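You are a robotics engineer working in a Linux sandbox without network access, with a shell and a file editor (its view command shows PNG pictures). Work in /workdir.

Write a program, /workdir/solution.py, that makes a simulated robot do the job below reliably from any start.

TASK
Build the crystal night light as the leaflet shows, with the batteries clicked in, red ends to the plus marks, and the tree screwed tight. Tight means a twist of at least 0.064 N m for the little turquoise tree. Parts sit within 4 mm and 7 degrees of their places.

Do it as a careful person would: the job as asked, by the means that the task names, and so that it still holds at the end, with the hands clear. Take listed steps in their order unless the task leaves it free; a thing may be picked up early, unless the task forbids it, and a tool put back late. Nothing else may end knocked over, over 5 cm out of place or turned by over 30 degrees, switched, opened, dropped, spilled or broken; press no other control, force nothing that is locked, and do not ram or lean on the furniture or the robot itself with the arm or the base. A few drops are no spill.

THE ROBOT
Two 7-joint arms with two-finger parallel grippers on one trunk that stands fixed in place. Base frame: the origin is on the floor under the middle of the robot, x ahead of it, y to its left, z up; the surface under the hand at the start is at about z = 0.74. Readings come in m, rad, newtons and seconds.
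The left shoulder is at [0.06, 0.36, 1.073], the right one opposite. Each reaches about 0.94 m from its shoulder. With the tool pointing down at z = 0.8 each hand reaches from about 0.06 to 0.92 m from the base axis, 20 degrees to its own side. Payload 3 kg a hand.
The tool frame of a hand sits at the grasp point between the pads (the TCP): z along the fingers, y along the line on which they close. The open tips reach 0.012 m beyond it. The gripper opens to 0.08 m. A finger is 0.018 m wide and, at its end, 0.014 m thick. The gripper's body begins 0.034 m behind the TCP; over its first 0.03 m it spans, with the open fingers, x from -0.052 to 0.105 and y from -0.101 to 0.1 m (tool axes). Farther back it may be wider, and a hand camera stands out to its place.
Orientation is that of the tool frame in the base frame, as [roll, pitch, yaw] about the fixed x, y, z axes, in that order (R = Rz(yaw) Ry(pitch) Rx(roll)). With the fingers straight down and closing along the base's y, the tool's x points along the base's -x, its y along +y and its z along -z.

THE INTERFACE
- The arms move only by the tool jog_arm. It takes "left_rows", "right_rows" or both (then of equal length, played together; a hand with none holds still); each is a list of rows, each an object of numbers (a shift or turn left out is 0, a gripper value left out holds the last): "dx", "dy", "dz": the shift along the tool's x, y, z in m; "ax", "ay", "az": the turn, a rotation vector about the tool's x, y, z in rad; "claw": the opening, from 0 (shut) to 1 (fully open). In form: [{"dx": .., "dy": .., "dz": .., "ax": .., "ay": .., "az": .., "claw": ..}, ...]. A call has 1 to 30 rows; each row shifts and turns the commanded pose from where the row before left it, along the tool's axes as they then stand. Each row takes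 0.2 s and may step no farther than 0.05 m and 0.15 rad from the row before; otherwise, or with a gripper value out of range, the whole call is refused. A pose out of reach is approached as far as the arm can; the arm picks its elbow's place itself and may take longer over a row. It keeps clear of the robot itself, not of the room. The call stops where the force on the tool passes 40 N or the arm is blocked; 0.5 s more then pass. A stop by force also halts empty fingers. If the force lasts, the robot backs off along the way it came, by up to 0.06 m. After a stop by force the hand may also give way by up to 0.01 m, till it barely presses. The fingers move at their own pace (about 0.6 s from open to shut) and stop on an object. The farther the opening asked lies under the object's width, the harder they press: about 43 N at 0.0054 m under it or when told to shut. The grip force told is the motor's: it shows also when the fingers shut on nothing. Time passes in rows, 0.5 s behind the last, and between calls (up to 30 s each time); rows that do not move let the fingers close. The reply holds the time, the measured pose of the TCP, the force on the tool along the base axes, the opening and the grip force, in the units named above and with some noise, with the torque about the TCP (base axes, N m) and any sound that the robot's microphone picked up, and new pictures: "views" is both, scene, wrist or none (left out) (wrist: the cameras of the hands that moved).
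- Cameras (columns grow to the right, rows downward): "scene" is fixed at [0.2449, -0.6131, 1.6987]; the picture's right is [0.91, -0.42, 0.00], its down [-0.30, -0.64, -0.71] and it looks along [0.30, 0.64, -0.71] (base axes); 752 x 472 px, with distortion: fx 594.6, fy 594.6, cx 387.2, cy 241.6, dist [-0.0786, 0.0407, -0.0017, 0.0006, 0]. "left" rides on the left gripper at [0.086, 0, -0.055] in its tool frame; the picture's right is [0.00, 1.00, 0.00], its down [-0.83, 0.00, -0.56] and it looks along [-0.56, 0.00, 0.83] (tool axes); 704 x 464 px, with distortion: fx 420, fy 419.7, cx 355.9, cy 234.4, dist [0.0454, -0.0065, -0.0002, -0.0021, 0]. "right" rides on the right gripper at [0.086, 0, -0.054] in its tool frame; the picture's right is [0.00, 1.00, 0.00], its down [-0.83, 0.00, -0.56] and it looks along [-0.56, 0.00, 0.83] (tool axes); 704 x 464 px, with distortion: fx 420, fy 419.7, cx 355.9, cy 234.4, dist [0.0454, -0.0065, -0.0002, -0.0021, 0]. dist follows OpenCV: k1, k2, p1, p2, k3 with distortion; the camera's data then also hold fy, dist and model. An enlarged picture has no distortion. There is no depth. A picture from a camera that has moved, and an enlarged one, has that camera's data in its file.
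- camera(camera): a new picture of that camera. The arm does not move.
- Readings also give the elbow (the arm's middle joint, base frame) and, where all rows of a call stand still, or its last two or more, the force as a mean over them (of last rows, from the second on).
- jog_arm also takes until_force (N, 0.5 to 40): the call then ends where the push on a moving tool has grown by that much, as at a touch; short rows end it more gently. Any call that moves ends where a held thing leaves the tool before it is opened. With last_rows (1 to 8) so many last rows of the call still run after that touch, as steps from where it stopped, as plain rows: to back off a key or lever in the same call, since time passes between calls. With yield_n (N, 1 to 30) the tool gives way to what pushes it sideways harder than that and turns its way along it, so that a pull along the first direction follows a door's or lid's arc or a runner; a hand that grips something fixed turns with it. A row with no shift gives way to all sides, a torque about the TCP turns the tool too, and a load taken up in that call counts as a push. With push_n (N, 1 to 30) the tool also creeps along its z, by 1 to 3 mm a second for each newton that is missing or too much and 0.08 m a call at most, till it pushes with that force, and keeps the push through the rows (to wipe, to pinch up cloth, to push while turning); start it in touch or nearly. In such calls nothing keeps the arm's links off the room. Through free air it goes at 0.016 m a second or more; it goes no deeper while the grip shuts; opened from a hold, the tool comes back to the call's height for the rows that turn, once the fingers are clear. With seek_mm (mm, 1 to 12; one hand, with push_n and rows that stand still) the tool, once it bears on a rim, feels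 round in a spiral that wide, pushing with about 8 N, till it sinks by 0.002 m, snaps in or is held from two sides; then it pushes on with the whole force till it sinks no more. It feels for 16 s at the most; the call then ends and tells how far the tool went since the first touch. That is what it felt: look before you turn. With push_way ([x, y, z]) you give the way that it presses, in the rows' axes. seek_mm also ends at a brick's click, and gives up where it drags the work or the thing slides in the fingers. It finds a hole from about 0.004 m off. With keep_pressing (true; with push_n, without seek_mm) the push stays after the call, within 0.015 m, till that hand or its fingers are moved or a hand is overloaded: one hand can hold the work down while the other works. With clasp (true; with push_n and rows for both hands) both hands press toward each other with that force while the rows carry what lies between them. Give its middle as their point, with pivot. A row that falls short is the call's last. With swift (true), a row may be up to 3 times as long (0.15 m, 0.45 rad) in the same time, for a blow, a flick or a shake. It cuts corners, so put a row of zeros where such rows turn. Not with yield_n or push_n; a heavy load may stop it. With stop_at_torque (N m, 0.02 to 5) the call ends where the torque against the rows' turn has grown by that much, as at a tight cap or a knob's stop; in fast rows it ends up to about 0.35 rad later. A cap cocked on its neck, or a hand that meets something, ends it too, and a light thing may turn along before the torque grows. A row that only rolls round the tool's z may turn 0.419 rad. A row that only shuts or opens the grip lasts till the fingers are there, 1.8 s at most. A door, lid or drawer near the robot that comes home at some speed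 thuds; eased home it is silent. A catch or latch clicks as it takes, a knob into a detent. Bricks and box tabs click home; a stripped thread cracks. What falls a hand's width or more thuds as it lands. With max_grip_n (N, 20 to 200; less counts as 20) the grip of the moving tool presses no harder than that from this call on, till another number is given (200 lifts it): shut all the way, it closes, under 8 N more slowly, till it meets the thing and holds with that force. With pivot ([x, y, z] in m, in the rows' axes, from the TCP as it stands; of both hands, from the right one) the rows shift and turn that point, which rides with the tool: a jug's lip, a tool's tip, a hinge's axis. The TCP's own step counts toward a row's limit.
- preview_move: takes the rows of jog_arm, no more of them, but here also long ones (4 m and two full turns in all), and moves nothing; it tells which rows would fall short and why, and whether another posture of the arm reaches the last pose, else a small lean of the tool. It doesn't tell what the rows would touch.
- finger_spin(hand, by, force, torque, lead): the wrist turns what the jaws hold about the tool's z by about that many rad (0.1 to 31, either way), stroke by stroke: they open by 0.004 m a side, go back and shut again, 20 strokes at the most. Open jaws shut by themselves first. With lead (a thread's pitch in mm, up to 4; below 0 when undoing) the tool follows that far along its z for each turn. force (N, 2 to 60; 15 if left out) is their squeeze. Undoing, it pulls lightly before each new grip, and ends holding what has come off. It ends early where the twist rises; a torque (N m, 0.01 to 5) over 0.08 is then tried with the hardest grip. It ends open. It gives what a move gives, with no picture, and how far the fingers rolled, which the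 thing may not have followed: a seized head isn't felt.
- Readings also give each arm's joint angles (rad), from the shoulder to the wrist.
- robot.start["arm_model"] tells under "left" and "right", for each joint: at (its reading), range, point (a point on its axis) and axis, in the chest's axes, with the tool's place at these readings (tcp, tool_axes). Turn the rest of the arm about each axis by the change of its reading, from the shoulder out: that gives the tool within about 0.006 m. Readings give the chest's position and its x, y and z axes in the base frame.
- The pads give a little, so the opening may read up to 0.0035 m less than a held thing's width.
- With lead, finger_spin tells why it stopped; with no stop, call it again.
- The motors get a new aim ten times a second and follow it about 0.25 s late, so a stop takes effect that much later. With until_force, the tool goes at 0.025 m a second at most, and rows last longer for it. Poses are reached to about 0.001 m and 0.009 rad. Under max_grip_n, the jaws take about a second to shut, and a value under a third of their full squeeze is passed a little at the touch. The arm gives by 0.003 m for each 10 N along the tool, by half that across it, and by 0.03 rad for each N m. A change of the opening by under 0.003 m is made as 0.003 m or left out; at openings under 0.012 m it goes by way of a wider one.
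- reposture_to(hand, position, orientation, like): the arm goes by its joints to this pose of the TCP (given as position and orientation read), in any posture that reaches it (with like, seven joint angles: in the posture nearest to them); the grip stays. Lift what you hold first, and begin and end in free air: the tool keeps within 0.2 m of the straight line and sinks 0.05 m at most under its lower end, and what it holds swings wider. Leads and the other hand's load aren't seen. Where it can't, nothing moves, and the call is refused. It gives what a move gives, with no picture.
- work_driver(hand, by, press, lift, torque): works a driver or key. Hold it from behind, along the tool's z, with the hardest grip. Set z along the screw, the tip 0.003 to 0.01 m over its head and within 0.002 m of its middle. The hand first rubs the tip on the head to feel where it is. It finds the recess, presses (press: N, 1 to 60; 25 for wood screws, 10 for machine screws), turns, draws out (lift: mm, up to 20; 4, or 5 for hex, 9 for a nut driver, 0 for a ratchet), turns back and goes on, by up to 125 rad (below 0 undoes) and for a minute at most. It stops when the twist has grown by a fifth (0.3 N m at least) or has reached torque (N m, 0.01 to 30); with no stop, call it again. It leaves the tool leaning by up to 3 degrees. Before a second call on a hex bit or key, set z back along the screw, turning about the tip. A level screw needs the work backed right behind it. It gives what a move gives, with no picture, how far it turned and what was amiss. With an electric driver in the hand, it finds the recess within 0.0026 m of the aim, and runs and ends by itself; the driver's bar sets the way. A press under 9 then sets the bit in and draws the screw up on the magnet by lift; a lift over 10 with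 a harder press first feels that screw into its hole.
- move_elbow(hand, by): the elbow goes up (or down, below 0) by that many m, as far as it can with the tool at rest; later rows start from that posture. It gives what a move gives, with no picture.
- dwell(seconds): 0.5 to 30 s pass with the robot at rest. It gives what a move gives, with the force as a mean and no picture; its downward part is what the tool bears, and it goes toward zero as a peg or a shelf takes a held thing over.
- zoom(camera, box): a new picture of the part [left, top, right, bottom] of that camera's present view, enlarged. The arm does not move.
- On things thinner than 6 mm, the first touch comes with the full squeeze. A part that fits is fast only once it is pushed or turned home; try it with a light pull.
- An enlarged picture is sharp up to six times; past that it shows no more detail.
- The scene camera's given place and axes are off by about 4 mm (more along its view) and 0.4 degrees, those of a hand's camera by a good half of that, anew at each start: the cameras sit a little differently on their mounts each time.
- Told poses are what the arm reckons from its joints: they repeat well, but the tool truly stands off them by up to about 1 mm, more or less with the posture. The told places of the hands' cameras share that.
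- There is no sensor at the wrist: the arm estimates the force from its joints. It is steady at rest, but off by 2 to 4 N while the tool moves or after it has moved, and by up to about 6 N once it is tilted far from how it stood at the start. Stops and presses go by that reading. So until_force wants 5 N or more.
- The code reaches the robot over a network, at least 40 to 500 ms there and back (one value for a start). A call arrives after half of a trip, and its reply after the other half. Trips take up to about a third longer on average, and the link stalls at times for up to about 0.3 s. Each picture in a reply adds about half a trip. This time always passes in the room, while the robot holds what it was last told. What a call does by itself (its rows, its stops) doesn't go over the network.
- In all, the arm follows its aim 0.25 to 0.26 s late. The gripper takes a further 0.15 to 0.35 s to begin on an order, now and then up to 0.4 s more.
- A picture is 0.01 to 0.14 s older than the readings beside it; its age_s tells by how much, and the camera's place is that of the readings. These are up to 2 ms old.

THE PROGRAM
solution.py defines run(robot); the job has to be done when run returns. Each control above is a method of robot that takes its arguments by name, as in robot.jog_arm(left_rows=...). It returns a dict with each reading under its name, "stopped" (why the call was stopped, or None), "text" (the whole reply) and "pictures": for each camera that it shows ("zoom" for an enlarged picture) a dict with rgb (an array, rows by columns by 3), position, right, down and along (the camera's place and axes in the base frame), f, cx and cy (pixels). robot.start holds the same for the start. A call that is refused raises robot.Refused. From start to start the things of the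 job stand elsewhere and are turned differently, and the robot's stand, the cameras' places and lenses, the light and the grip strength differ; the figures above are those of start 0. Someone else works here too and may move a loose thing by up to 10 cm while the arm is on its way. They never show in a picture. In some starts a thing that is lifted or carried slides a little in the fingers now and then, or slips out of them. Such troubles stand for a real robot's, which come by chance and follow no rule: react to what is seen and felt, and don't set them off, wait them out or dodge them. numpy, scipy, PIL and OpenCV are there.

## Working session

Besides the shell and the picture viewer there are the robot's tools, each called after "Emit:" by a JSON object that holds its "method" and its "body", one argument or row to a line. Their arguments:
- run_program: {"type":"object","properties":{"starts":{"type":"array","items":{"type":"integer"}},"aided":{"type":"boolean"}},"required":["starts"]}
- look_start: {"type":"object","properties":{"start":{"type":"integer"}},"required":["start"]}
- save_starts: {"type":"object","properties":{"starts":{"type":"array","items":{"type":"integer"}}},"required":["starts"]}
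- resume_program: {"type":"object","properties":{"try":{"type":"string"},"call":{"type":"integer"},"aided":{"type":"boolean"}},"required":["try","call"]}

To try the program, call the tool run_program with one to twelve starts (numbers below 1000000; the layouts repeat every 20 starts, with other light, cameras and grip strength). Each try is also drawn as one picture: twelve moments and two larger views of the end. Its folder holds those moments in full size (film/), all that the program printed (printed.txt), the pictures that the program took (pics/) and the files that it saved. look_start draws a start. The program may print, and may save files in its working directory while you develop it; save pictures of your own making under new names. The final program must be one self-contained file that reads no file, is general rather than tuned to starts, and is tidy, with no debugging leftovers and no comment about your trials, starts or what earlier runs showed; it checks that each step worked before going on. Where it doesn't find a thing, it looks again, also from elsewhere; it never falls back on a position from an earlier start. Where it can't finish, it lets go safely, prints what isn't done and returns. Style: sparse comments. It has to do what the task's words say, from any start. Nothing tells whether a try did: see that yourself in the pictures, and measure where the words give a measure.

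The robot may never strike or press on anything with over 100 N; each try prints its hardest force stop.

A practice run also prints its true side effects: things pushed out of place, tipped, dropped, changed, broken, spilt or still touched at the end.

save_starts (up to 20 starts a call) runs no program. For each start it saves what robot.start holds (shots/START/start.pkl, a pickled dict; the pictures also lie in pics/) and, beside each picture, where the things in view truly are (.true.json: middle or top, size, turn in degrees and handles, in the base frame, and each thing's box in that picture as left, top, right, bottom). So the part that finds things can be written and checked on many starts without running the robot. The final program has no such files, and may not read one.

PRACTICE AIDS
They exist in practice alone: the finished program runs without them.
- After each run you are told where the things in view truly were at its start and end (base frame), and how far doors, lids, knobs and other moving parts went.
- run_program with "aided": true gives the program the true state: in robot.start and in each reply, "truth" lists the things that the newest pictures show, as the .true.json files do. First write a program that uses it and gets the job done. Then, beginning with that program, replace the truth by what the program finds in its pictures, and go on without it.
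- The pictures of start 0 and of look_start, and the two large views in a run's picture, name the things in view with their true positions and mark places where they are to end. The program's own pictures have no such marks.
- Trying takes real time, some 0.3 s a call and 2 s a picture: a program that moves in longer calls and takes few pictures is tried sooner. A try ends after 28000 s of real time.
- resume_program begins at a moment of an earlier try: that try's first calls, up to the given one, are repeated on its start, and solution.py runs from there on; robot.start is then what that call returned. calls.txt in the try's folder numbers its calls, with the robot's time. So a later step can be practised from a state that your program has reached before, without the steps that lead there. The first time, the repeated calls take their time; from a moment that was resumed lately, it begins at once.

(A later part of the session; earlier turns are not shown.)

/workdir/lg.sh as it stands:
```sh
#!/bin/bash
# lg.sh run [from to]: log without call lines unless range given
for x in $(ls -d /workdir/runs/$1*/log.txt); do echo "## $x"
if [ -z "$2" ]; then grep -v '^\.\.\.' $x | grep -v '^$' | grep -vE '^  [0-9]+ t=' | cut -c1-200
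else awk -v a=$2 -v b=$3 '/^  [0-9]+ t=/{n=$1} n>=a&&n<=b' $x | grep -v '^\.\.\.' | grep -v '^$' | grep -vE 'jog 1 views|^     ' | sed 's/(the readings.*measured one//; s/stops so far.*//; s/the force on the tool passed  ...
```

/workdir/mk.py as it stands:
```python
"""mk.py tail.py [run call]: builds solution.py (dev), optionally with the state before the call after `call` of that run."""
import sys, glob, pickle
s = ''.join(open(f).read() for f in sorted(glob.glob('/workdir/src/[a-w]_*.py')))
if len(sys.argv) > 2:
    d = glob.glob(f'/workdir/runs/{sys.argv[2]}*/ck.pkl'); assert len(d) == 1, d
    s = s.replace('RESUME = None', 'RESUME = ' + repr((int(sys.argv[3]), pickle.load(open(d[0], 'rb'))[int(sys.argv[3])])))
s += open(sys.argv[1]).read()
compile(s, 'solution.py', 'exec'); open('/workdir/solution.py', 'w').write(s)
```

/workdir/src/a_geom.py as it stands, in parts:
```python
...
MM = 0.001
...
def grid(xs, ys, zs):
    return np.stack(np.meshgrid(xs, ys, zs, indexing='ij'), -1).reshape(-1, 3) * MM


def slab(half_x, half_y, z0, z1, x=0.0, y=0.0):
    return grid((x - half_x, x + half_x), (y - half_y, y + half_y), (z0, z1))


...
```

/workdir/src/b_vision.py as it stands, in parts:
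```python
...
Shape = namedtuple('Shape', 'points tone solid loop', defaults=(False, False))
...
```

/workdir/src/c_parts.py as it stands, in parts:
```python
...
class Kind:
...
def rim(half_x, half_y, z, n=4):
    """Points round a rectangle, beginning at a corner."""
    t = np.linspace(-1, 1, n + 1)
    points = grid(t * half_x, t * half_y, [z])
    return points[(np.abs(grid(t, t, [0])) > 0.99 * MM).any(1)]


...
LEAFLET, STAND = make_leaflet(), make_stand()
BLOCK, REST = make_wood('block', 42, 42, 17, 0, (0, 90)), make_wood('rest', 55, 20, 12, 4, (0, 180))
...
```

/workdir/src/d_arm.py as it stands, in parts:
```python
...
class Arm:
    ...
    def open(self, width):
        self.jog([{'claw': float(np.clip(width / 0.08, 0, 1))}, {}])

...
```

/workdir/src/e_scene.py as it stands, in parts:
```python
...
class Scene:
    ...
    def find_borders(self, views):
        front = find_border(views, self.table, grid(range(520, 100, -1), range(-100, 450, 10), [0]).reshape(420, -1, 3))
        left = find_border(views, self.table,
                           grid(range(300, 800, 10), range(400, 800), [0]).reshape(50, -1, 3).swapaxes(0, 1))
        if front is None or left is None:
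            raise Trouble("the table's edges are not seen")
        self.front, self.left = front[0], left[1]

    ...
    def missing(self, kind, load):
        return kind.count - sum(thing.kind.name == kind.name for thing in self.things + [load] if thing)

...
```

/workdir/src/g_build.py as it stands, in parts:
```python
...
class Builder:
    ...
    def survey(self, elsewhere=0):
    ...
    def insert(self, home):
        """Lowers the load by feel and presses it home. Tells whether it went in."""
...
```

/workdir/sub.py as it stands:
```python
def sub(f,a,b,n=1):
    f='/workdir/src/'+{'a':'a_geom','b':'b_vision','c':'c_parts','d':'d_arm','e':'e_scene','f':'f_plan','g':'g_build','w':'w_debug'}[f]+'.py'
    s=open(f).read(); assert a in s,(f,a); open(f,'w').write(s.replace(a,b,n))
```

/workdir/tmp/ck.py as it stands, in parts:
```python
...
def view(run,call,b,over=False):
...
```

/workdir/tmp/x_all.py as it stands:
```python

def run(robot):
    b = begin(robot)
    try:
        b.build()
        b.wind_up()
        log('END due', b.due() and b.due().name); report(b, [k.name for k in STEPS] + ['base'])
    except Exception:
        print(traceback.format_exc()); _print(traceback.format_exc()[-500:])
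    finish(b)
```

```bash
cd /workdir && cat > tmp/ed54.py <<'E'
import sys; sys.path.insert(0,'/workdir')
from sub import sub
sub('c', '''    spots = [('pale', np.vstack([rim(21, 92, 23, 2) + (x * MM, 0, 0) for x in (-78, 0, 78)]))]
    return Kind('stand', [Shape(s, 'brass') for s in shelves], [slab(105, 97, 0, 23), slab(4, 97, 0, 64, 147)],
                spots, 7, yaws=(0, 1))''', '''    bare = np.vstack([grid((0, -19, 19), (0, -70, 70), [23]), grid((-19, 19), (-90, 90), [23])])
    spots = [('pale', np.vstack([bare + x * MM * X for x in (0, -78, 78)]))]
    return Kind('stand', [Shape(s, 'brass') for s in shelves], [slab(105, 97, 0, 23), slab(4, 97, 0, 64, 147)],
                spots, 5, yaws=(0, 1))''')
sub('g', '''        self.scene.find_borders(views)
''', '''        self.scene.find_borders(views)
        if any(self.scene.missing(kind) for kind in (LEAFLET, STAND, BLOCK, REST)):
            self.survey(elsewhere + 1)
''')
sub('e', 'def missing(self, kind, load):', 'def missing(self, kind, load=None):')
E
python tmp/ed54.py; python tmp/t18.py | sed 's/np.float64//g' | cut -c1-250 | head -8; sed -i "s#^for d in sorted.*#for d in sorted(glob.glob('/workdir/runs/041_start*/')):#" tmp/t17.py; python tmp/t17.py
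```

```text
0.373 0.535 0.369 0.537
[((0.6932214672152753), array([0.9, 0.1, 0.9]))]
[((0.7485725561588552), array([ 0.6, -0.3,  0.8])), ((0.439518418180802), array([ 0.6, -0.3,  0.8])), ((0.48856920328034087), array([ 0.5, -0.3,  0.8]))]
[((0.7485725561588552), array([ 0.6, -0.3,  0.8]))]
895 [((0.91), [535.0, -260.0]), ((0.91), [540.0, -265.0]), ((0.91), [540.0, -260.0]), ((0.9), [535.0, -265.0])] [((0.74), [535.0, -263.0]), ((0.44), [535.0, -346.0]), ((0.49), [457.0, -266.0])]
918 [((0.91), [535.0, -260.0]), ((0.91), [540.0, -265.0]), ((0.91), [540.0, -260.0]), ((0.9), [535.0, -265.0])] [((0.76), [536.0, -263.0]), ((0.45), [536.0, -346.0]), ((0.49), [458.0, -265.0])]
901 [((0.91), [540.0, -260.0]), ((0.91), [535.0, -265.0]), ((0.91), [535.0, -260.0]), ((0.91), [540.0, -265.0])] [((0.76), [535.0, -264.0]), ((0.45), [535.0, -341.0]), ((0.49), [457.0, -267.0])]
897 [((0.91), [535.0, -260.0]), ((0.91), [540.0, -265.0]), ((0.91), [540.0, -260.0]), ((0.9), [535.0, -265.0])] [((0.68), [535.0, -260.0]), ((0.44), [535.0, -346.0]), ((0.47), [457.0, -266.0])]
041_start60 st 0.68 0.91 [ 185. -794.] | st 0.49 0.69 [ 107. -799.] | le 0.63 0.91 [ 495. -427.] | le 0.52 0.85 [ 497. -963.] | le 0.41 0.87 [ 493. -562.]
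041_start61 st 0.64 0.92 [ 184. -795.] | st 0.47 0.73 [ 106. -801.] | le 0.69 0.92 [ 513. -472.] | le 0.45 0.88 [ 502. -605.] | le 0.24 0.80 [ 117. -870.]Traceback (most recent call last):
  File "/workdir/tmp/t17.py", line 13, in <module>
    views=[view(run,c,b,True) for c in looks]
           ~~~~^^^^^^^^^^^^^^
  File "/workdir/tmp/ck.py", line 20, in view
    p=pic(run,calls(run)[call]); C=pose(p['position'],Rotation.from_matrix(np.column_stack([p['right'],p['down'],p['along']])).as_matrix())
              ~~~~~~~~~~^^^^^^
KeyError: 10
```

```bash
cd /workdir && python - <<'E'
from sub import sub
sub('c','grid((-19, 19), (-90, 90), [23])])','grid((0, -19, 19), (-93, 93), [23])])')
sub('c','''                spots, 5, yaws=(0, 1))''','''                spots, 6, yaws=(0, 1))''')
s=open('tmp/t17.py').read()
s=s.replace("    views=[view(run,c,b,True) for c in looks]\n","    try: views=[view(run,c,b,True) for c in looks]\n    except KeyError: continue\n")
open('tmp/t17.py','w').write(s)
E
python tmp/t17.py | cut -c1-110; python tmp/t18.py | sed 's/np.float64//g' | cut -c1-200 | tail -8; df -h /workdir | tail -1
```

```text
041_start60 st 0.80 0.90 [ 185. -801.] | st 0.48 0.68 [ 107. -801.] | le 0.63 0.91 [ 495. -427.] | le 0.52 0.8
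041_start61 st 0.76 0.91 [ 184. -803.] | st 0.46 0.71 [ 106. -802.] | le 0.69 0.92 [ 513. -472.] | le 0.45 0.8
041_start63 st 0.78 0.91 [ 185. -800.] | st 0.48 0.71 [ 107. -800.] | le 0.61 0.94 [ 482. -510.] | le 0.50 0.8
041_start64 st 0.79 0.91 [ 186. -801.] | st 0.49 0.70 [ 108. -799.] | le 0.62 0.94 [ 475. -471.] | le 0.43 0.7
041_start65 st 0.77 0.91 [ 188. -801.] | st 0.49 0.71 [ 110. -801.] | le 0.50 0.89 [ 503. -557.] | le 0.39 0.7
041_start68 st 0.77 0.90 [ 187. -801.] | st 0.43 0.65 [ 110. -802.] | le 0.63 0.94 [ 472. -487.] | le 0.52 0.8
041_start69 st 0.80 0.91 [ 186. -802.] | st 0.51 0.70 [ 108. -801.] | le 0.73 0.94 [ 506. -418.] | le 0.54 0.8
041_start71 st 0.79 0.90 [ 186. -802.] | st 0.51 0.71 [ 108. -801.] | le 0.74 0.95 [ 492. -501.] | le 0.51 0.8
041_start72 st 0.76 0.86 [ 185. -801.] | st 0.46 0.64 [ 107. -801.] | le 0.69 0.94 [ 497. -431.] | le 0.31 0.8
608 [((0.9), [534.0, -264.0]), ((0.9), [540.0, -264.0]), ((0.77), [534.0, -270.0]), ((0.77), [540.0, -270.0])] [((0.74), [535.0, -266.0]), ((0.4), [535.0, -353.0]), ((0.44), [457.0, -266.0])]
609 [((0.9), [534.0, -264.0]), ((0.9), [540.0, -264.0]), ((0.77), [534.0, -270.0]), ((0.77), [540.0, -270.0])] [((0.77), [535.0, -267.0]), ((0.44), [535.0, -342.0]), ((0.46), [457.0, -266.0])]
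614 [((0.9), [534.0, -264.0]), ((0.87), [540.0, -264.0]), ((0.77), [534.0, -270.0]), ((0.76), [540.0, -270.0])] [((0.71), [535.0, -265.0]), ((0.38), [535.0, -353.0]), ((0.42), [457.0, -265.0])]
610 [((0.9), [534.0, -264.0]), ((0.9), [540.0, -264.0]), ((0.77), [534.0, -270.0]), ((0.77), [540.0, -270.0])] [((0.76), [536.0, -266.0]), ((0.4), [536.0, -353.0]), ((0.46), [458.0, -266.0])]
597 [((0.9), [534.0, -264.0]), ((0.9), [540.0, -264.0]), ((0.77), [534.0, -270.0]), ((0.77), [540.0, -270.0])] [((0.79), [536.0, -266.0]), ((0.45), [535.0, -342.0]), ((0.47), [458.0, -266.0])]
609 [((0.9), [534.0, -264.0]), ((0.89), [540.0, -264.0]), ((0.77), [534.0, -270.0]), ((0.77), [540.0, -270.0])] [((0.74), [535.0, -265.0]), ((0.38), [535.0, -353.0]), ((0.42), [457.0, -265.0])]
611 [((0.9), [534.0, -264.0]), ((0.9), [540.0, -264.0]), ((0.77), [534.0, -270.0]), ((0.77), [540.0, -270.0])] [((0.75), [536.0, -266.0]), ((0.42), [535.0, -352.0]), ((0.45), [458.0, -266.0])]
618 [((0.9), [534.0, -264.0]), ((0.9), [540.0, -264.0]), ((0.77), [534.0, -270.0]), ((0.77), [540.0, -270.0])] [((0.79), [535.0, -266.0]), ((0.41), [535.0, -352.0]), ((0.47), [457.0, -266.0])]
/dev/vda        252G  6.9G   75G   9% /
```

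```bash
cd /workdir && python - <<'E'
from sub import sub
sub('e','(STAND, 0.45)','(STAND, 0.55)')
E
(cd tmp && (timeout 500 python dry.py 0 "[0,1]" > d0.txt 2>&1 & timeout 500 python dry.py 1 "[0,1]" > d1.txt 2>&1; wait)); cat tmp/d0.txt tmp/d1.txt | cut -c1-200
```

```text
0 0 ok 38s  bat2 bat4 bat9 boa2 cov1 cry1 cry2 cry2 cry2 tre5* tre1 cas1
0 1 ok 43s  bat2 bat4 bat9 boa2 cov1 [cry moved [491. -21.]] cry1 cry2 cry2 cry2 tre5* tre1 cas1
2 0 ok 39s  bat5 bat6 cal4 bat8R boa3 cry5* cov5 cry1 cry1 cry2 cry3 tre4* tre1 cas1
2 1 ok 46s  bat5 bat6 cal4 bat8R [boa moved [289. 508.]] boa3 OVER18 cry5* cov5 cry1 cry1 cry2 cry3 tre4* tre1 cas1
4 0 ok 34s  bat2 bat3 bat7 boa2 cov1 cry1 cry1 cry2 cry2 tre4* tre1 cas2
4 1 ok 38s  bat2 bat3 bat7 boa2 cov1 [cry moved [564. 292.]] cry1 cry1 cry2 cry2 tre4* tre1 cas2
6 0 ok 35s  bat2 bat3 cal4 bat13R boa4 cov1 cry1 cry1 cry3 cry3* cry10 tre5* tre1 cas1
6 1 ok 36s  bat2 bat3 cal4 bat13R [bas moved [459. 231.]] boa4 cov1 cry1 cry2 cry4 cry3* cry12 tre4* tre1 cas1
8 0 ok 37s  bat2 bat3 bat7 boa1 cov1 cry1 cry1 cry1 cry2 tre4* tre1 cas1
8 1 ok 42s  bat2 bat3 bat7 boa1 cov1 [cov moved [589. 282.]] cry1 cry1 cry1 cry2 tre5* tre1 cas1
10 0 ok 36s  bat2 bat4 bat10 boa2 cov1 cry1 cry1 cry1 cry1 tre4* tre1 cas1
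10 1 ok 36s  bat2 bat4 bat10 boa2 cov1 cry1 cry1 cry1 cry1 tre4* [cov moved [579. 280.]] tre1 cas1
1 0 ok 40s  bat5 bat6 bat9 boa4 cov1 cry1 cry1 cry2 cry3 tre4* tre1 cas1
1 1 ok 39s  bat5 bat6 bat9 [boa moved [327. 298.]] boa3 cov1 cry1 cry1 cry2 cry3 tre4* tre1 cas1
3 0 ok 31s  bat2 bat3 bat8 boa2 cov1 cry1 cry1 cry2 cry3 tre4* tre1 cas1
3 1 ok 35s  bat2 bat3 [bas moved [406. 128.]] bat8 boa1 cov1 cry1 cry1 cry1 cry2 tre4* tre1 cas1
5 0 ok 39s  bat2 bat3 bat7 boa3 cov1 cry1 cry1 cry1 cry3 tre4* tre1 cas2
5 1 ok 39s  bat2 bat3 bat7 boa3 cov1 cry1 cry1 cry1 cry3 tre4* [tre moved [458. 160.]] tre1 cas2
7 0 ok 37s  bat2 bat5 bat9 boa5 cov2 cry1 cry2 cry3 cry3 tre1* tre6* tre2 cas2
7 1 ok 45s  [bat moved [469. 258.]] bat5 bat8 bat10 boa5 cov2 cry1 cry2 cry3 cry3 tre1* tre6* tre2 cas2
9 0 ok 32s  bat2 bat4 bat7 boa1 cov1 cry1 cry1 cry1 cry2 tre4* tre1 cas1
9 1 ok 32s  bat2 bat4 bat7 boa1 cov1 cry1 cry1 [cry moved [726.  59.]] cry2 cry2 tre4* tre1 cas1
11 0 ok 37s  bat2 bat4 bat8 boa3 cov1 cry1 cry1 cry2 cry3 tre5* tre1 cas1
11 1 ok 38s  bat2 bat4 [bas moved [395. 146.]] bat8 boa3 cov1 cry1 cry1 cry2 cry3 tre5* tre1 cas1
13 0 ok 41s  bat2 bat3 bat5 boa2 cov1 cry1 cry1 cry1 cry2 tre5* tre1 cas1
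```

```bash
cd /workdir && python mk.py tmp/x_all.py
```

```text
(no output)
```

Emit:
{"method": "run_program", "body": {
  "starts": [70,72,73,74,75,76,77,78,79,80,81,82]
}}

```text
start 70: the program ran to its end; ended at 990 s after 441 calls; force stops 0; side effects: none; picture: runs/044_start70/film.png
truly, at the start (base frame, m): weighted lamp base middle [0.543, 0.196, 0.764], turned 168.0 degrees; green lamp board middle [0.419, 0.345, 0.746], turned -96.0 degrees; lamp cover middle [0.557, 0.403, 0.775], turned 2.0 degrees; rose quartz crystal middle [0.411, 0.133, 0.759], turned -29.0 degrees; rose quartz crystal middle [0.362, 0.094, 0.759], turned -102.0 degrees; rose quartz crystal middle [0.593, 0.072, 0.759], turned 96.0 degrees; rose quartz crystal middle [0.403, -0.051, 0.759], turned -70.0 degrees; clear case middle [0.732, 0.4, 0.822], turned -146.0 degrees; blue battery middle [0.429, -0.113, 0.747], turned 168.0 degrees; blue battery middle [0.365, 0.184, 0.747], turned -49.0 degrees; blue battery middle [0.392, 0.342, 0.749], turned -106.0 degrees; little turquoise tree middle [0.543, -0.098, 0.761], turned 37.0 degrees; crystal block middle [0.556, 0.0, 0.748], turned -90.0 degrees; green sign middle [0.631, -0.265, 0.779], turned -90.0 degrees; stand shelf middle [0.562, -0.265, 0.758], turned -90.0 degrees; stand shelf middle [0.484, -0.265, 0.758], turned -90.0 degrees
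truly, at the end (base frame, m): weighted lamp base middle [0.543, 0.197, 0.764], turned 169.0 degrees; lamp cover middle [0.543, 0.197, 0.793], turned -11.0 degrees; rose quartz crystal middle [0.505, 0.171, 0.818], turned -11.0 degrees; rose quartz crystal middle [0.516, 0.235, 0.818], turned -71.0 degrees; rose quartz crystal middle [0.569, 0.159, 0.818], turned 109.0 degrees; rose quartz crystal middle [0.581, 0.223, 0.818], turned -11.0 degrees; clear case middle [0.543, 0.196, 0.84], turned 170.0 degrees; little turquoise tree middle [0.543, 0.197, 0.855], turned 117.0 degrees; stepped side middle [0.533, -0.651, 0.85], turned -90.0 degrees; walnut stand base middle [0.533, -0.5, 0.749], turned -90.0 degrees; stepped side middle [0.533, -0.699, 0.85], turned -90.0 degrees; slotted block middle [0.534, -0.675, 0.75], turned -90.0 degrees; leaflet middle [0.801, 0.067, 0.873], turned -89.0 degrees; orange carnelian tree middle [0.421, -0.765, 0.772], turned -90.0 degrees; purple amethyst tree middle [0.501, -0.765, 0.772], turned -90.0 degrees; stand shelf middle [0.484, -0.265, 0.758], turned -90.0 degrees

start 72: the program ran to its end; ended at 853 s after 430 calls; force stops 0; side effects: none; picture: runs/044_start72/film.png
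truly, at the start (base frame, m): weighted lamp base middle [0.503, 0.209, 0.764], turned -14.0 degrees; green lamp board middle [0.434, 0.375, 0.746], turned 174.0 degrees; lamp cover middle [0.565, 0.373, 0.775], turned -97.0 degrees; rose quartz crystal middle [0.486, -0.075, 0.759], turned -115.0 degrees; rose quartz crystal middle [0.704, 0.175, 0.759], turned 77.0 degrees; rose quartz crystal middle [0.499, 0.082, 0.759], turned -88.0 degrees; rose quartz crystal middle [0.481, -0.132, 0.759], turned 62.0 degrees; clear case middle [0.768, 0.422, 0.822], turned 44.0 degrees; blue battery middle [0.613, -0.09, 0.747], turned -153.0 degrees; blue battery middle [0.684, -0.091, 0.747], turned 7.0 degrees; blue battery middle [0.65, 0.258, 0.747], turned 143.0 degrees; little turquoise tree middle [0.669, 0.088, 0.761], turned -125.0 degrees; green sign middle [0.681, -0.265, 0.779], turned -90.0 degrees; stand shelf middle [0.612, -0.265, 0.758], turned -90.0 degrees; stand shelf middle [0.534, -0.265, 0.758], turned -90.0 degrees; shelf rest middle [0.561, -0.265, 0.754], turned -90.0 degrees
truly, at the end (base frame, m): weighted lamp base middle [0.503, 0.209, 0.764], turned -14.0 degrees; lamp cover middle [0.502, 0.209, 0.793], turned -104.0 degrees; rose quartz crystal middle [0.543, 0.233, 0.818], turned -103.0 degrees; rose quartz crystal middle [0.462, 0.185, 0.818], turned 77.0 degrees; rose quartz crystal middle [0.527, 0.17, 0.818], turned -44.0 degrees; rose quartz crystal middle [0.478, 0.249, 0.818], turned 77.0 degrees; clear case middle [0.501, 0.208, 0.84], turned -14.0 degrees; little turquoise tree middle [0.502, 0.209, 0.855], turned 115.0 degrees; stepped side middle [0.583, -0.651, 0.85], turned -90.0 degrees; walnut stand base middle [0.583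, -0.5, 0.749], turned -90.0 degrees; stepped side middle [0.583, -0.699, 0.85], turned -90.0 degrees; leaflet middle [0.87, 0.104, 0.873], turned -94.0 degrees; slotted block middle [0.584, -0.675, 0.75], turned -90.0 degrees; orange carnelian tree middle [0.471, -0.765, 0.772], turned -90.0 degrees; stand shelf middle [0.456, -0.265, 0.758], turned -90.0 degrees; stand shelf middle [0.534, -0.265, 0.758], turned -90.0 degrees

start 73: the program ran to its end; ended at 856 s after 423 calls; force stops 0; side effects: none; picture: runs/044_start73/film.png
truly, at the start (base frame, m): weighted lamp base middle [0.583, 0.19, 0.764], turned -86.0 degrees; green lamp board middle [0.452, 0.375, 0.746], turned -71.0 degrees; lamp cover middle [0.6, 0.397, 0.775], turned -38.0 degrees; rose quartz crystal middle [0.48, 0.175, 0.759], turned 84.0 degrees; rose quartz crystal middle [0.711, 0.086, 0.759], turned 19.0 degrees; rose quartz crystal middle [0.475, -0.041, 0.759], turned 157.0 degrees; rose quartz crystal middle [0.68, 0.004, 0.759], turned -53.0 degrees; clear case middle [0.807, 0.429, 0.822], turned 155.0 degrees; blue battery middle [0.44, 0.094, 0.747], turned -73.0 degrees; blue battery middle [0.407, -0.101, 0.747], turned -7.0 degrees; blue battery middle [0.445, 0.333, 0.749], turned -40.0 degrees; little turquoise tree middle [0.666, -0.097, 0.761], turned 11.0 degrees; green sign middle [0.681, -0.265, 0.779], turned -90.0 degrees; stand shelf middle [0.612, -0.265, 0.758], turned -90.0 degrees; stand shelf middle [0.534, -0.265, 0.758], turned -90.0 degrees; shelf rest middle [0.561, -0.265, 0.754], turned -90.0 degrees
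truly, at the end (base frame, m): weighted lamp base middle [0.583, 0.189, 0.764], turned -86.0 degrees; lamp cover middle [0.583, 0.189, 0.793], turned -85.0 degrees; rose quartz crystal middle [0.548, 0.219, 0.818], turned 67.0 degrees; rose quartz crystal middle [0.619, 0.159, 0.818], turned 6.0 degrees; rose quartz crystal middle [0.553, 0.153, 0.818], turned -175.0 degrees; rose quartz crystal middle [0.612, 0.224, 0.818], turned 7.0 degrees; clear case middle [0.584, 0.189, 0.84], turned 95.0 degrees; little turquoise tree middle [0.583, 0.189, 0.855], turned 87.0 degrees; stepped side middle [0.583, -0.651, 0.85], turned -90.0 degrees; walnut stand base middle [0.583, -0.5, 0.749], turned -90.0 degrees; stepped side middle [0.583, -0.699, 0.85], turned -90.0 degrees; leaflet middle [0.877, 0.095, 0.873], turned -100.0 degrees; slotted block middle [0.584, -0.675, 0.75], turned -90.0 degrees; orange carnelian tree middle [0.471, -0.765, 0.772], turned -90.0 degrees; stand shelf middle [0.456, -0.265, 0.758], turned -90.0 degrees; stand shelf middle [0.534, -0.265, 0.758], turned -90.0 degrees
93 Setback: the battery is not where it was

start 74: the program ran to its end; ended at 844 s after 430 calls; force stops 0; side effects: none; picture: runs/044_start74/film.png
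truly, at the start (base frame, m): weighted lamp base middle [0.56, 0.213, 0.764], turned -10.0 degrees; green lamp board middle [0.393, 0.286, 0.746], turned -7.0 degrees; lamp cover middle [0.53, 0.443, 0.775], turned 128.0 degrees; rose quartz crystal middle [0.512, 0.333, 0.759], turned -148.0 degrees; rose quartz crystal middle [0.666, 0.103, 0.759], turned 14.0 degrees; rose quartz crystal middle [0.357, 0.212, 0.759], turned -150.0 degrees; rose quartz crystal middle [0.517, 0.097, 0.759], turned 108.0 degrees; clear case middle [0.748, 0.402, 0.822], turned -21.0 degrees; blue battery middle [0.383, 0.283, 0.76], turned 52.0 degrees; blue battery middle [0.364, -0.064, 0.747], turned -6.0 degrees; blue battery middle [0.416, 0.111, 0.747], turned 159.0 degrees; little turquoise tree middle [0.561, -0.092, 0.761], turned 95.0 degrees; crystal block middle [0.556, 0.0, 0.748], turned -90.0 degrees; battery rest middle [0.426, 0.025, 0.748], turned -90.0 degrees; leaflet middle [0.822, 0.076, 0.873], turned -100.0 degrees; stand shelf middle [0.484, -0.265, 0.758], turned -90.0 degrees
truly, at the end (base frame, m): weighted lamp base middle [0.561, 0.212, 0.764], turned -11.0 degrees; lamp cover middle [0.561, 0.212, 0.793], turned 80.0 degrees; rose quartz crystal middle [0.535, 0.25, 0.818], turned -129.0 degrees; rose quartz crystal middle [0.588, 0.174, 0.818], turned -11.0 degrees; rose quartz crystal middle [0.6, 0.239, 0.818], turned -128.0 degrees; rose quartz crystal middle [0.523, 0.186, 0.818], turned 110.0 degrees; clear case middle [0.561, 0.212, 0.84], turned -10.0 degrees; little turquoise tree middle [0.561, 0.212, 0.855], turned 62.0 degrees; stepped side middle [0.533, -0.651, 0.85], turned -90.0 degrees; walnut stand base middle [0.533, -0.5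, 0.749], turned -90.0 degrees; stepped side middle [0.533, -0.699, 0.85], turned -90.0 degrees; slotted block middle [0.534, -0.675, 0.75], turned -90.0 degrees; leaflet middle [0.822, 0.076, 0.873], turned -100.0 degrees; orange carnelian tree middle [0.421, -0.765, 0.772], turned -90.0 degrees; purple amethyst tree middle [0.501, -0.765, 0.772], turned -90.0 degrees; stand shelf middle [0.484, -0.265, 0.758], turned -90.0 degrees

start 75: the program ran to its end; ended at 867 s after 430 calls; force stops 0; side effects: none; picture: runs/044_start75/film.png
truly, at the start (base frame, m): weighted lamp base middle [0.538, 0.169, 0.764], turned -97.0 degrees; green lamp board middle [0.34, 0.225, 0.746], turned 94.0 degrees; lamp cover middle [0.409, 0.361, 0.775], turned -63.0 degrees; rose quartz crystal middle [0.411, 0.142, 0.759], turned 140.0 degrees; rose quartz crystal middle [0.409, 0.2, 0.759], turned -9.0 degrees; rose quartz crystal middle [0.374, 0.149, 0.759], turned 76.0 degrees; rose quartz crystal middle [0.453, -0.106, 0.759], turned 25.0 degrees; clear case middle [0.683, 0.419, 0.822], turned 12.0 degrees; blue battery middle [0.295, 0.108, 0.747], turned -118.0 degrees; blue battery middle [0.556, -0.087, 0.747], turned 27.0 degrees; blue battery middle [0.291, 0.013, 0.747], turned 121.0 degrees; little turquoise tree middle [0.34, -0.07, 0.761], turned 48.0 degrees; green sign middle [0.581, -0.265, 0.779], turned -90.0 degrees; stand shelf middle [0.512, -0.265, 0.758], turned -90.0 degrees; leaflet middle [0.77, -0.43, 0.873], turned -90.0 degrees; shelf rest middle [0.461, -0.265, 0.754], turned -90.0 degrees
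truly, at the end (base frame, m): weighted lamp base middle [0.537, 0.169, 0.764], turned -97.0 degrees; lamp cover middle [0.537, 0.169, 0.793], turned -97.0 degrees; rose quartz crystal middle [0.501, 0.139, 0.818], turned 173.0 degrees; rose quartz crystal middle [0.574, 0.197, 0.818], turned -67.0 degrees; rose quartz crystal middle [0.509, 0.205, 0.818], turned 113.0 degrees; rose quartz crystal middle [0.566, 0.132, 0.818], turned 52.0 degrees; clear case middle [0.537, 0.169, 0.84], turned -6.0 degrees; little turquoise tree middle [0.537, 0.169, 0.855], turned 138.0 degrees; stepped side middle [0.483, -0.651, 0.85], turned -90.0 degrees; stepped side middle [0.483, -0.699, 0.85], turned -90.0 degrees; walnut stand base middle [0.483, -0.5, 0.749], turned -90.0 degrees; slotted block middle [0.484, -0.675, 0.75], turned -90.0 degrees; purple amethyst tree middle [0.451, -0.765, 0.772], turned -90.0 degrees; stand shelf middle [0.434, -0.265, 0.758], turned -90.0 degrees; leaflet middle [0.795, 0.102, 0.873], turned -86.0 degrees; green sign middle [0.581, -0.265, 0.779], turned -90.0 degrees

start 76: the program ran to its end; ended at 894 s after 479 calls; force stops 0; side effects: none; picture: runs/044_start76/film.png
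truly, at the start (base frame, m): weighted lamp base middle [0.362, 0.141, 0.764], turned 3.0 degrees; green lamp board middle [0.345, 0.41, 0.746], turned 155.0 degrees; lamp cover middle [0.531, 0.323, 0.775], turned -98.0 degrees; rose quartz crystal middle [0.577, -0.05, 0.759], turned -9.0 degrees; rose quartz crystal middle [0.527, 0.043, 0.759], turned -150.0 degrees; rose quartz crystal middle [0.495, 0.225, 0.759], turned -119.0 degrees; rose quartz crystal middle [0.26, 0.084, 0.759], turned -63.0 degrees; clear case middle [0.686, 0.402, 0.822], turned -70.0 degrees; blue battery middle [0.422, -0.107, 0.747], turned -76.0 degrees; blue battery middle [0.257, 0.028, 0.747], turned 89.0 degrees; blue battery middle [0.259, 0.19, 0.747], turned 86.0 degrees; little turquoise tree middle [0.317, -0.071, 0.761], turned 64.0 degrees; leaflet middle [0.734, 0.081, 0.873], turned -83.0 degrees; green sign middle [0.531, -0.265, 0.779], turned -90.0 degrees; stand shelf middle [0.462, -0.265, 0.758], turned -90.0 degrees; leaflet middle [0.72, -0.43, 0.873], turned -90.0 degrees
truly, at the end (base frame, m): weighted lamp base middle [0.363, 0.14, 0.764], turned 4.0 degrees; lamp cover middle [0.363, 0.14, 0.793], turned -85.0 degrees; rose quartz crystal middle [0.333, 0.104, 0.818], turned -24.0 degrees; rose quartz crystal middle [0.398, 0.111, 0.818], turned -144.0 degrees; rose quartz crystal middle [0.393, 0.176, 0.818], turned -145.0 degrees; rose quartz crystal middle [0.327, 0.17, 0.818], turned -85.0 degrees; clear case middle [0.363, 0.14, 0.84], turned -85.0 degrees; little turquoise tree middle [0.363, 0.14, 0.855], turned 42.0 degrees; stepped side middle [0.433, -0.651, 0.85], turned -90.0 degrees; stepped side middle [0.433, -0.699, 0.85], turned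 -90.0 degrees; walnut stand base middle [0.433, -0.5, 0.749], turned -90.0 degrees; leaflet middle [0.72, -0.43, 0.873], turned -90.0 degrees; slotted block middle [0.434, -0.675, 0.75], turned -90.0 degrees; green sign middle [0.531, -0.265, 0.779], turned -90.0 degrees; purple amethyst tree middle [0.401, -0.765, 0.772], turned -90.0 degrees; stand shelf middle [0.462, -0.265, 0.758], turned -90.0 degrees
142 Setback: the fingers missed the battery

start 77: the program ran to its end; ended at 917 s after 446 calls; force stops 0; side effects: none; picture: runs/044_start77/film.png
truly, at the start (base frame, m): weighted lamp base middle [0.425, 0.279, 0.764], turned -87.0 degrees; green lamp board middle [0.296, 0.425, 0.746], turned -91.0 degrees; lamp cover middle [0.428, 0.431, 0.775], turned 177.0 degrees; rose quartz crystal middle [0.297, 0.018, 0.759], turned -61.0 degrees; rose quartz crystal middle [0.566, 0.199, 0.759], turned 75.0 degrees; rose quartz crystal middle [0.541, 0.165, 0.759], turned -89.0 degrees; rose quartz crystal middle [0.269, 0.077, 0.759], turned 123.0 degrees; clear case middle [0.579, 0.517, 0.822], turned 93.0 degrees; blue battery middle [0.538, 0.295, 0.747], turned -121.0 degrees; blue battery middle [0.494, 0.005, 0.747], turned -46.0 degrees; blue battery middle [0.331, 0.27, 0.747], turned -97.0 degrees; little turquoise tree middle [0.274, 0.264, 0.761], turned -39.0 degrees; green sign middle [0.531, -0.165, 0.779], turned -90.0 degrees; stand shelf middle [0.462, -0.165, 0.758], turned -90.0 degrees; shelf rest middle [0.411, -0.165, 0.754], turned -90.0 degrees; stand shelf middle [0.384, -0.165, 0.758], turned -90.0 degrees
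truly, at the end (base frame, m): weighted lamp base middle [0.426, 0.279, 0.764], turned -87.0 degrees; lamp cover middle [0.426, 0.279, 0.793], turned -177.0 degrees; rose quartz crystal middle [0.46, 0.248, 0.818], turned 3.0 degrees; rose quartz crystal middle [0.391, 0.31, 0.818], turned 63.0 degrees; rose quartz crystal middle [0.457, 0.314, 0.818], turned -57.0 degrees; rose quartz crystal middle [0.395, 0.244, 0.818], turned 123.0 degrees; clear case middle [0.425, 0.279, 0.84], turned 93.0 degrees; little turquoise tree middle [0.426, 0.279, 0.855], turned 173.0 degrees; stepped side middle [0.433, -0.551, 0.85], turned -90.0 degrees; stepped side middle [0.433, -0.599, 0.85], turned -90.0 degrees; slotted block middle [0.434, -0.575, 0.75], turned -90.0 degrees; purple amethyst tree middle [0.401, -0.665, 0.772], turned -90.0 degrees; walnut stand base middle [0.433, -0.4, 0.749], turned -90.0 degrees; leaflet middle [0.72, -0.33, 0.873], turned -90.0 degrees; leaflet middle [0.727, 0.137, 0.873], turned -100.0 degrees; crystal block middle [0.456, 0.1, 0.748], turned -90.0 degrees

start 78: the program ran to its end; ended at 1152 s after 632 calls; force stops 0; side effects: none; picture: runs/044_start78/film.png
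truly, at the start (base frame, m): weighted lamp base middle [0.33, 0.185, 0.764], turned -96.0 degrees; green lamp board middle [0.319, 0.411, 0.746], turned -70.0 degrees; lamp cover middle [0.529, 0.271, 0.775], turned -171.0 degrees; rose quartz crystal middle [0.342, 0.323, 0.759], turned 57.0 degrees; rose quartz crystal middle [0.581, -0.045, 0.759], turned 138.0 degrees; rose quartz crystal middle [0.568, 0.106, 0.759], turned 139.0 degrees; rose quartz crystal middle [0.435, 0.249, 0.759], turned -63.0 degrees; clear case middle [0.573, 0.464, 0.822], turned 87.0 degrees; blue battery middle [0.526, 0.15, 0.747], turned 78.0 degrees; blue battery middle [0.289, 0.04, 0.747], turned -166.0 degrees; blue battery middle [0.305, 0.437, 0.749], turned 14.0 degrees; little turquoise tree middle [0.281, -0.021, 0.761], turned 83.0 degrees; crystal block middle [0.456, 0.05, 0.748], turned -90.0 degrees; leaflet middle [0.726, 0.173, 0.873], turned -92.0 degrees; battery rest middle [0.326, 0.075, 0.748], turned -90.0 degrees; green sign middle [0.531, -0.215, 0.779], turned -90.0 degrees
truly, at the end (base frame, m): weighted lamp base middle [0.332, 0.24, 0.764], turned -98.0 degrees; lamp cover middle [0.332, 0.24, 0.793], turned 173.0 degrees; rose quartz crystal middle [0.304, 0.276, 0.818], turned -68.0 degrees; rose quartz crystal middle [0.296, 0.21, 0.818], turned -126.0 degrees; rose quartz crystal middle [0.369, 0.268, 0.818], turned 173.0 degrees; rose quartz crystal middle [0.361, 0.202, 0.818], turned -127.0 degrees; clear case middle [0.331, 0.24, 0.84], turned 83.0 degrees; little turquoise tree middle [0.332, 0.24, 0.855], turned 39.0 degrees; stepped side middle [0.433, -0.601, 0.85], turned -90.0 degrees; stepped side middle [0.433, -0.649, 0.85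], turned -90.0 degrees; walnut stand base middle [0.433, -0.45, 0.749], turned -90.0 degrees; slotted block middle [0.434, -0.625, 0.75], turned -90.0 degrees; purple amethyst tree middle [0.401, -0.715, 0.772], turned -90.0 degrees; leaflet middle [0.72, -0.38, 0.873], turned -90.0 degrees; leaflet middle [0.726, 0.173, 0.873], turned -92.0 degrees; crystal block middle [0.456, 0.05, 0.748], turned -90.0 degrees
53 Setback: the views of the base disagree
224 Setback: the battery slipped out of the fingers

start 79: the program ran to its end; ended at 918 s after 410 calls; force stops 0; side effects: none; picture: runs/044_start79/film.png
truly, at the start (base frame, m): weighted lamp base middle [0.551, 0.145, 0.764], turned -90.0 degrees; green lamp board middle [0.486, 0.368, 0.746], turned -146.0 degrees; lamp cover middle [0.645, 0.296, 0.775], turned -69.0 degrees; rose quartz crystal middle [0.433, 0.186, 0.759], turned -146.0 degrees; rose quartz crystal middle [0.443, -0.087, 0.759], turned 159.0 degrees; rose quartz crystal middle [0.684, -0.133, 0.759], turned -129.0 degrees; rose quartz crystal middle [0.519, -0.091, 0.759], turned -100.0 degrees; clear case middle [0.841, 0.406, 0.822], turned -8.0 degrees; blue battery middle [0.404, 0.107, 0.747], turned -19.0 degrees; blue battery middle [0.687, 0.065, 0.747], turned -86.0 degrees; blue battery middle [0.475, 0.01, 0.759], turned 65.0 degrees; little turquoise tree middle [0.576, -0.104, 0.761], turned 109.0 degrees; battery rest middle [0.488, -0.008, 0.748], turned -117.0 degrees; crystal block middle [0.606, 0.0, 0.748], turned -90.0 degrees; stand shelf middle [0.456, -0.265, 0.758], turned -90.0 degrees; stand shelf middle [0.534, -0.265, 0.758], turned -90.0 degrees
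truly, at the end (base frame, m): weighted lamp base middle [0.551, 0.143, 0.764], turned -90.0 degrees; lamp cover middle [0.551, 0.143, 0.793], turned -89.0 degrees; rose quartz crystal middle [0.517, 0.176, 0.818], turned -178.0 degrees; rose quartz crystal middle [0.519, 0.11, 0.818], turned -179.0 degrees; rose quartz crystal middle [0.585, 0.111, 0.818], turned -118.0 degrees; rose quartz crystal middle [0.584, 0.177, 0.818], turned -58.0 degrees; clear case middle [0.551, 0.144, 0.84], turned 1.0 degrees; little turquoise tree middle [0.551, 0.143, 0.855], turned 56.0 degrees; stepped side middle [0.583, -0.651, 0.85], turned -90.0 degrees; walnut stand base middle [0.583, -0.5, 0.749], turned -90.0 degrees; stepped side middle [0.583, -0.699, 0.85], turned -90.0 degrees; slotted block middle [0.584, -0.675, 0.75], turned -90.0 degrees; orange carnelian tree middle [0.471, -0.765, 0.772], turned -90.0 degrees; stand shelf middle [0.456, -0.265, 0.758], turned -90.0 degrees; leaflet middle [0.862, 0.037, 0.873], turned -80.0 degrees; stand shelf middle [0.534, -0.265, 0.758], turned -90.0 degrees

start 80: the program ran to its end; ended at 828 s after 440 calls; force stops 0; side effects: none; picture: runs/044_start80/film.png
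truly, at the start (base frame, m): weighted lamp base middle [0.592, 0.222, 0.764], turned 4.0 degrees; green lamp board middle [0.465, 0.427, 0.746], turned -149.0 degrees; lamp cover middle [0.618, 0.423, 0.775], turned -103.0 degrees; rose quartz crystal middle [0.413, 0.329, 0.759], turned 55.0 degrees; rose quartz crystal middle [0.393, 0.228, 0.759], turned -120.0 degrees; rose quartz crystal middle [0.734, 0.161, 0.759], turned -49.0 degrees; rose quartz crystal middle [0.572, -0.062, 0.759], turned 94.0 degrees; clear case middle [0.794, 0.471, 0.822], turned -51.0 degrees; blue battery middle [0.456, 0.141, 0.747], turned -29.0 degrees; blue battery middle [0.709, 0.01, 0.747], turned -71.0 degrees; blue battery middle [0.589, -0.025, 0.747], turned 12.0 degrees; little turquoise tree middle [0.464, 0.268, 0.761], turned -2.0 degrees; battery rest middle [0.476, 0.075, 0.748], turned -90.0 degrees; crystal block middle [0.606, 0.05, 0.748], turned -90.0 degrees; stand shelf middle [0.456, -0.215, 0.758], turned -90.0 degrees; stand shelf middle [0.534, -0.215, 0.758], turned -90.0 degrees
truly, at the end (base frame, m): weighted lamp base middle [0.592, 0.222, 0.764], turned 4.0 degrees; lamp cover middle [0.592, 0.221, 0.793], turned -85.0 degrees; rose quartz crystal middle [0.622, 0.257, 0.818], turned 35.0 degrees; rose quartz crystal middle [0.557, 0.251, 0.818], turned -85.0 degrees; rose quartz crystal middle [0.627, 0.192, 0.818], turned -85.0 degrees; rose quartz crystal middle [0.562, 0.186, 0.818], turned 95.0 degrees; clear case middle [0.591, 0.22, 0.84], turned -85.0 degrees; little turquoise tree middle [0.592, 0.221, 0.855], turned 149.0 degrees; stepped side middle [0.583, -0.601, 0.85], turned -90.0 degrees; stepped side middle [0.583, -0.649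, 0.85], turned -90.0 degrees; walnut stand base middle [0.583, -0.45, 0.749], turned -90.0 degrees; orange carnelian tree middle [0.471, -0.715, 0.772], turned -90.0 degrees; slotted block middle [0.584, -0.625, 0.75], turned -90.0 degrees; purple amethyst tree middle [0.551, -0.715, 0.772], turned -90.0 degrees; leaflet middle [0.866, 0.157, 0.873], turned -91.0 degrees; crystal block middle [0.606, 0.05, 0.748], turned -90.0 degrees

start 81: the program ran to its end; ended at 833 s after 430 calls; force stops 0; side effects: none; picture: runs/044_start81/film.png
truly, at the start (base frame, m): weighted lamp base middle [0.426, 0.199, 0.764], turned -91.0 degrees; green lamp board middle [0.308, 0.374, 0.746], turned -98.0 degrees; lamp cover middle [0.462, 0.439, 0.775], turned 13.0 degrees; rose quartz crystal middle [0.526, 0.123, 0.759], turned -154.0 degrees; rose quartz crystal middle [0.371, 0.002, 0.759], turned 45.0 degrees; rose quartz crystal middle [0.283, 0.14, 0.759], turned -109.0 degrees; rose quartz crystal middle [0.312, 0.198, 0.759], turned -174.0 degrees; clear case middle [0.619, 0.413, 0.822], turned -169.0 degrees; blue battery middle [0.5, -0.057, 0.747], turned 12.0 degrees; blue battery middle [0.243, 0.077, 0.747], turned 117.0 degrees; little turquoise tree middle [0.291, -0.029, 0.761], turned 119.0 degrees; crystal block middle [0.456, 0.05, 0.748], turned -90.0 degrees; leaflet middle [0.736, 0.113, 0.873], turned -94.0 degrees; green sign middle [0.531, -0.215, 0.779], turned -90.0 degrees; stand shelf middle [0.462, -0.215, 0.758], turned -90.0 degrees; battery rest middle [0.323, 0.069, 0.748], turned -104.0 degrees
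truly, at the end (base frame, m): weighted lamp base middle [0.427, 0.199, 0.764], turned -91.0 degrees; lamp cover middle [0.428, 0.199, 0.793], turned 0.0 degrees; rose quartz crystal middle [0.46, 0.165, 0.818], turned 179.0 degrees; rose quartz crystal middle [0.461, 0.231, 0.818], turned 59.0 degrees; rose quartz crystal middle [0.395, 0.166, 0.818], turned -60.0 degrees; rose quartz crystal middle [0.395, 0.232, 0.818], turned -60.0 degrees; clear case middle [0.428, 0.199, 0.84], turned 180.0 degrees; little turquoise tree middle [0.428, 0.199, 0.855], turned 33.0 degrees; stepped side middle [0.433, -0.601, 0.85], turned -90.0 degrees; stepped side middle [0.433, -0.649, 0.85], turned -90.0 degrees; walnut stand base middle [0.433, -0.45, 0.749], turned -90.0 degrees; slotted block middle [0.434, -0.625, 0.75], turned -90.0 degrees; purple amethyst tree middle [0.401, -0.715, 0.772], turned -90.0 degrees; leaflet middle [0.72, -0.38, 0.873], turned -90.0 degrees; leaflet middle [0.736, 0.113, 0.873], turned -94.0 degrees; crystal block middle [0.456, 0.05, 0.748], turned -90.0 degrees

start 82: the program ran to its end; ended at 938 s after 490 calls; force stops 0; side effects: none; picture: runs/044_start82/film.png
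truly, at the start (base frame, m): weighted lamp base middle [0.458, 0.256, 0.764], turned -88.0 degrees; green lamp board middle [0.337, 0.516, 0.746], turned -153.0 degrees; lamp cover middle [0.284, 0.378, 0.775], turned -178.0 degrees; rose quartz crystal middle [0.351, 0.188, 0.759], turned -12.0 degrees; rose quartz crystal middle [0.455, 0.38, 0.759], turned 56.0 degrees; rose quartz crystal middle [0.466, -0.015, 0.759], turned -149.0 degrees; rose quartz crystal middle [0.395, 0.41, 0.759], turned -178.0 degrees; clear case middle [0.518, 0.485, 0.822], turned 105.0 degrees; blue battery middle [0.247, 0.255, 0.747], turned -21.0 degrees; blue battery middle [0.267, 0.187, 0.747], turned 61.0 degrees; blue battery middle [0.456, 0.028, 0.747], turned 23.0 degrees; little turquoise tree middle [0.347, 0.02, 0.761], turned 95.0 degrees; leaflet middle [0.687, 0.149, 0.873], turned -85.0 degrees; crystal block middle [0.456, 0.1, 0.748], turned -90.0 degrees; green sign middle [0.531, -0.165, 0.779], turned -90.0 degrees; stand shelf middle [0.462, -0.165, 0.758], turned -90.0 degrees
truly, at the end (base frame, m): weighted lamp base middle [0.458, 0.256, 0.764], turned -91.0 degrees; lamp cover middle [0.459, 0.256, 0.793], turned 89.0 degrees; rose quartz crystal middle [0.427, 0.289, 0.818], turned 30.0 degrees; rose quartz crystal middle [0.491, 0.222, 0.818], turned 30.0 degrees; rose quartz crystal middle [0.493, 0.288, 0.818], turned -88.0 degrees; rose quartz crystal middle [0.426, 0.223, 0.818], turned 89.0 degrees; clear case middle [0.458, 0.255, 0.84], turned 89.0 degrees; little turquoise tree middle [0.459, 0.256, 0.855], turned 59.0 degrees; stepped side middle [0.433, -0.551, 0.85], turned -90.0 degrees; stepped side middle [0.433, -0.599, 0.85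], turned -90.0 degrees; slotted block middle [0.434, -0.575, 0.75], turned -90.0 degrees; purple amethyst tree middle [0.401, -0.665, 0.772], turned -90.0 degrees; walnut stand base middle [0.433, -0.4, 0.749], turned -90.0 degrees; leaflet middle [0.687, 0.149, 0.873], turned -85.0 degrees; leaflet middle [0.72, -0.33, 0.873], turned -90.0 degrees; crystal block middle [0.456, 0.1, 0.748], turned -90.0 degrees
```

```bash
cd /workdir; for d in runs/044_*; do echo "$(basename $d) snaps=$(grep -c 'heard: .*snap' $d/log.txt) thud=$(grep -c thud $d/log.txt) top=$(grep -c '\] top' $d/log.txt) $(grep 'rolled' $d/log.txt | grep '^\[' | cut -c1-170)"; done; W=170 ./lg.sh 044_start76 133 144; grep -h "finger_spin\| fin " runs/044_start76/log.txt | tail -2 | cut -c1-700
```

```text
044_start70 snaps=3 thud=0 top=0 [404] rolled 18.766000000000005 the twist at the wrist rose to the torque asked for
044_start72 snaps=3 thud=0 top=0 [392] rolled 18.399000000000004 the twist at the wrist rose to the torque asked for
044_start73 snaps=3 thud=0 top=0 [387] rolled 18.399000000000004 the twist at the wrist rose to the torque asked for
044_start74 snaps=3 thud=0 top=0 [393] rolled 18.766000000000005 the twist at the wrist rose to the torque asked for
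044_start75 snaps=3 thud=0 top=0 [392] rolled 18.399000000000004 the twist at the wrist rose to the torque asked for
044_start76 snaps=3 thud=0 top=0 [440] rolled 18.399000000000004 the twist at the wrist rose to the torque asked for
044_start77 snaps=3 thud=0 top=1 [410] rolled 18.399000000000004 the twist at the wrist rose to the torque asked for
044_start78 snaps=3 thud=0 top=0 [596] rolled 18.766000000000005 the twist at the wrist rose to the torque asked for
044_start79 snaps=3 thud=0 top=0 [371] rolled 18.399000000000004 the twist at the wrist rose to the torque asked for
044_start80 snaps=3 thud=0 top=0 [401] rolled 18.399000000000004 the twist at the wrist rose to the torque asked for
044_start81 snaps=3 thud=0 top=0 [394] rolled 18.399000000000004 the twist at the wrist rose to the torque asked for
044_start82 snaps=3 thud=0 top=0 [454] rolled 18.766000000000005 the twist at the wrist rose to the torque asked for
## /workdir/runs/044_start76/log.txt
  133 t=220.0 rep L0  p=[463.9 125.9 977.8] F=[-0.5  1.1  0.4] w=18.2 g=0  q=0.65,0.02,0.09,2.32,-0.69,1.16,-0.13 way=0.83  
  134 t=221.9 rep L0  p=[231.2  28.4 817. ] F=[-1.   1.   0.7] w=18.2 g=0  q=0.94,0.13,0.21,2.73,-1.54,0.53,-0.56 way=0.84  
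  135 t=223.3 jog L2  p=[231.   28.2 816.9] F=[-0.5  0.2  0.5] w=55.2 g=0    
  136 t=224.1 jog L1 views=wrist p=[231.   28.2 816.9] F=[-0.5  0.2  0.5] w=55.2 g=0    
[136] inspect battery False [0.77] [ 0.8   0.1   0.    0.   -0.    0.34]
  137 t=226.0 jog L6  p=[241.8  29.6 785.2] F=[-0.4  1.   0.9] w=55.2 g=0  ELBOW=42 room=143 q=0.93,0.26,0.19,2.67,-1.67,0.54,-0.44  
  138 t=226.8 jog L1 views=wrist p=[241.8  29.5 785.4] F=[-0.3  0.9  0.8] w=55.2 g=0    
[138] inspect battery False [0.37] [-0. -0.  0.  0. -0. -0.]
  139 t=228.3 jog L4 until=9 p=[245.2  27.8 774.8] F=[-1.1 -0.6  1.1] w=55.2 g=0    
  140 t=230.3 jog L7 until=9 p=[249.2  28.  759.3] F=[-0.1 -0.5 -0.3] w=55.2 g=0    
  141 t=232.1 jog L3 max_g=60 p=[248.9  28.7 759.3] F=[-1.5  1.1  0.2] w=0.0 g=33    
  142 t=233.6 jog L2  p=[249.   28.7 759.3] F=[-1.4  1.1  0.2] w=55.2 g=0    
Setback: the fingers missed the battery
  143 t=236.2 jog L10  p=[233.8  28.5 814.2] F=[-0.5  0.  -0.8] w=55.2 g=0  ELBOW=71 room=129 q=0.93,0.14,0.22,2.72,-1.53,0.53,-0.56  
  144 t=238.3 rep L0  p=[434.4 -32.8 924.2] F=[-0.3  1.3 -1.6] w=55.2 g=0  q=0.81,0.31,0.15,2.06,-0.60,1.10,0.09 way=0.93  
  438 t=806.8 fin L0 by=1.6 force=20.0 torqu=0.09 lead=1.0 p=[362.1 140.3 876.8] F=[-1.1 -0.5  1.7] w=65.0 g=0    fingers rolled: 1.606 strokes: 2
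  440 t=825.9 fin L0 by=1.6 force=20.0 torqu=0.09 lead=1.0 p=[362.2 140.6 876.9] F=[-0.1  0.4  1.2] w=66.1 g=0   the twist at the wrist rose to the torque asked for fingers rolled: 0.733 strokes: 2
```

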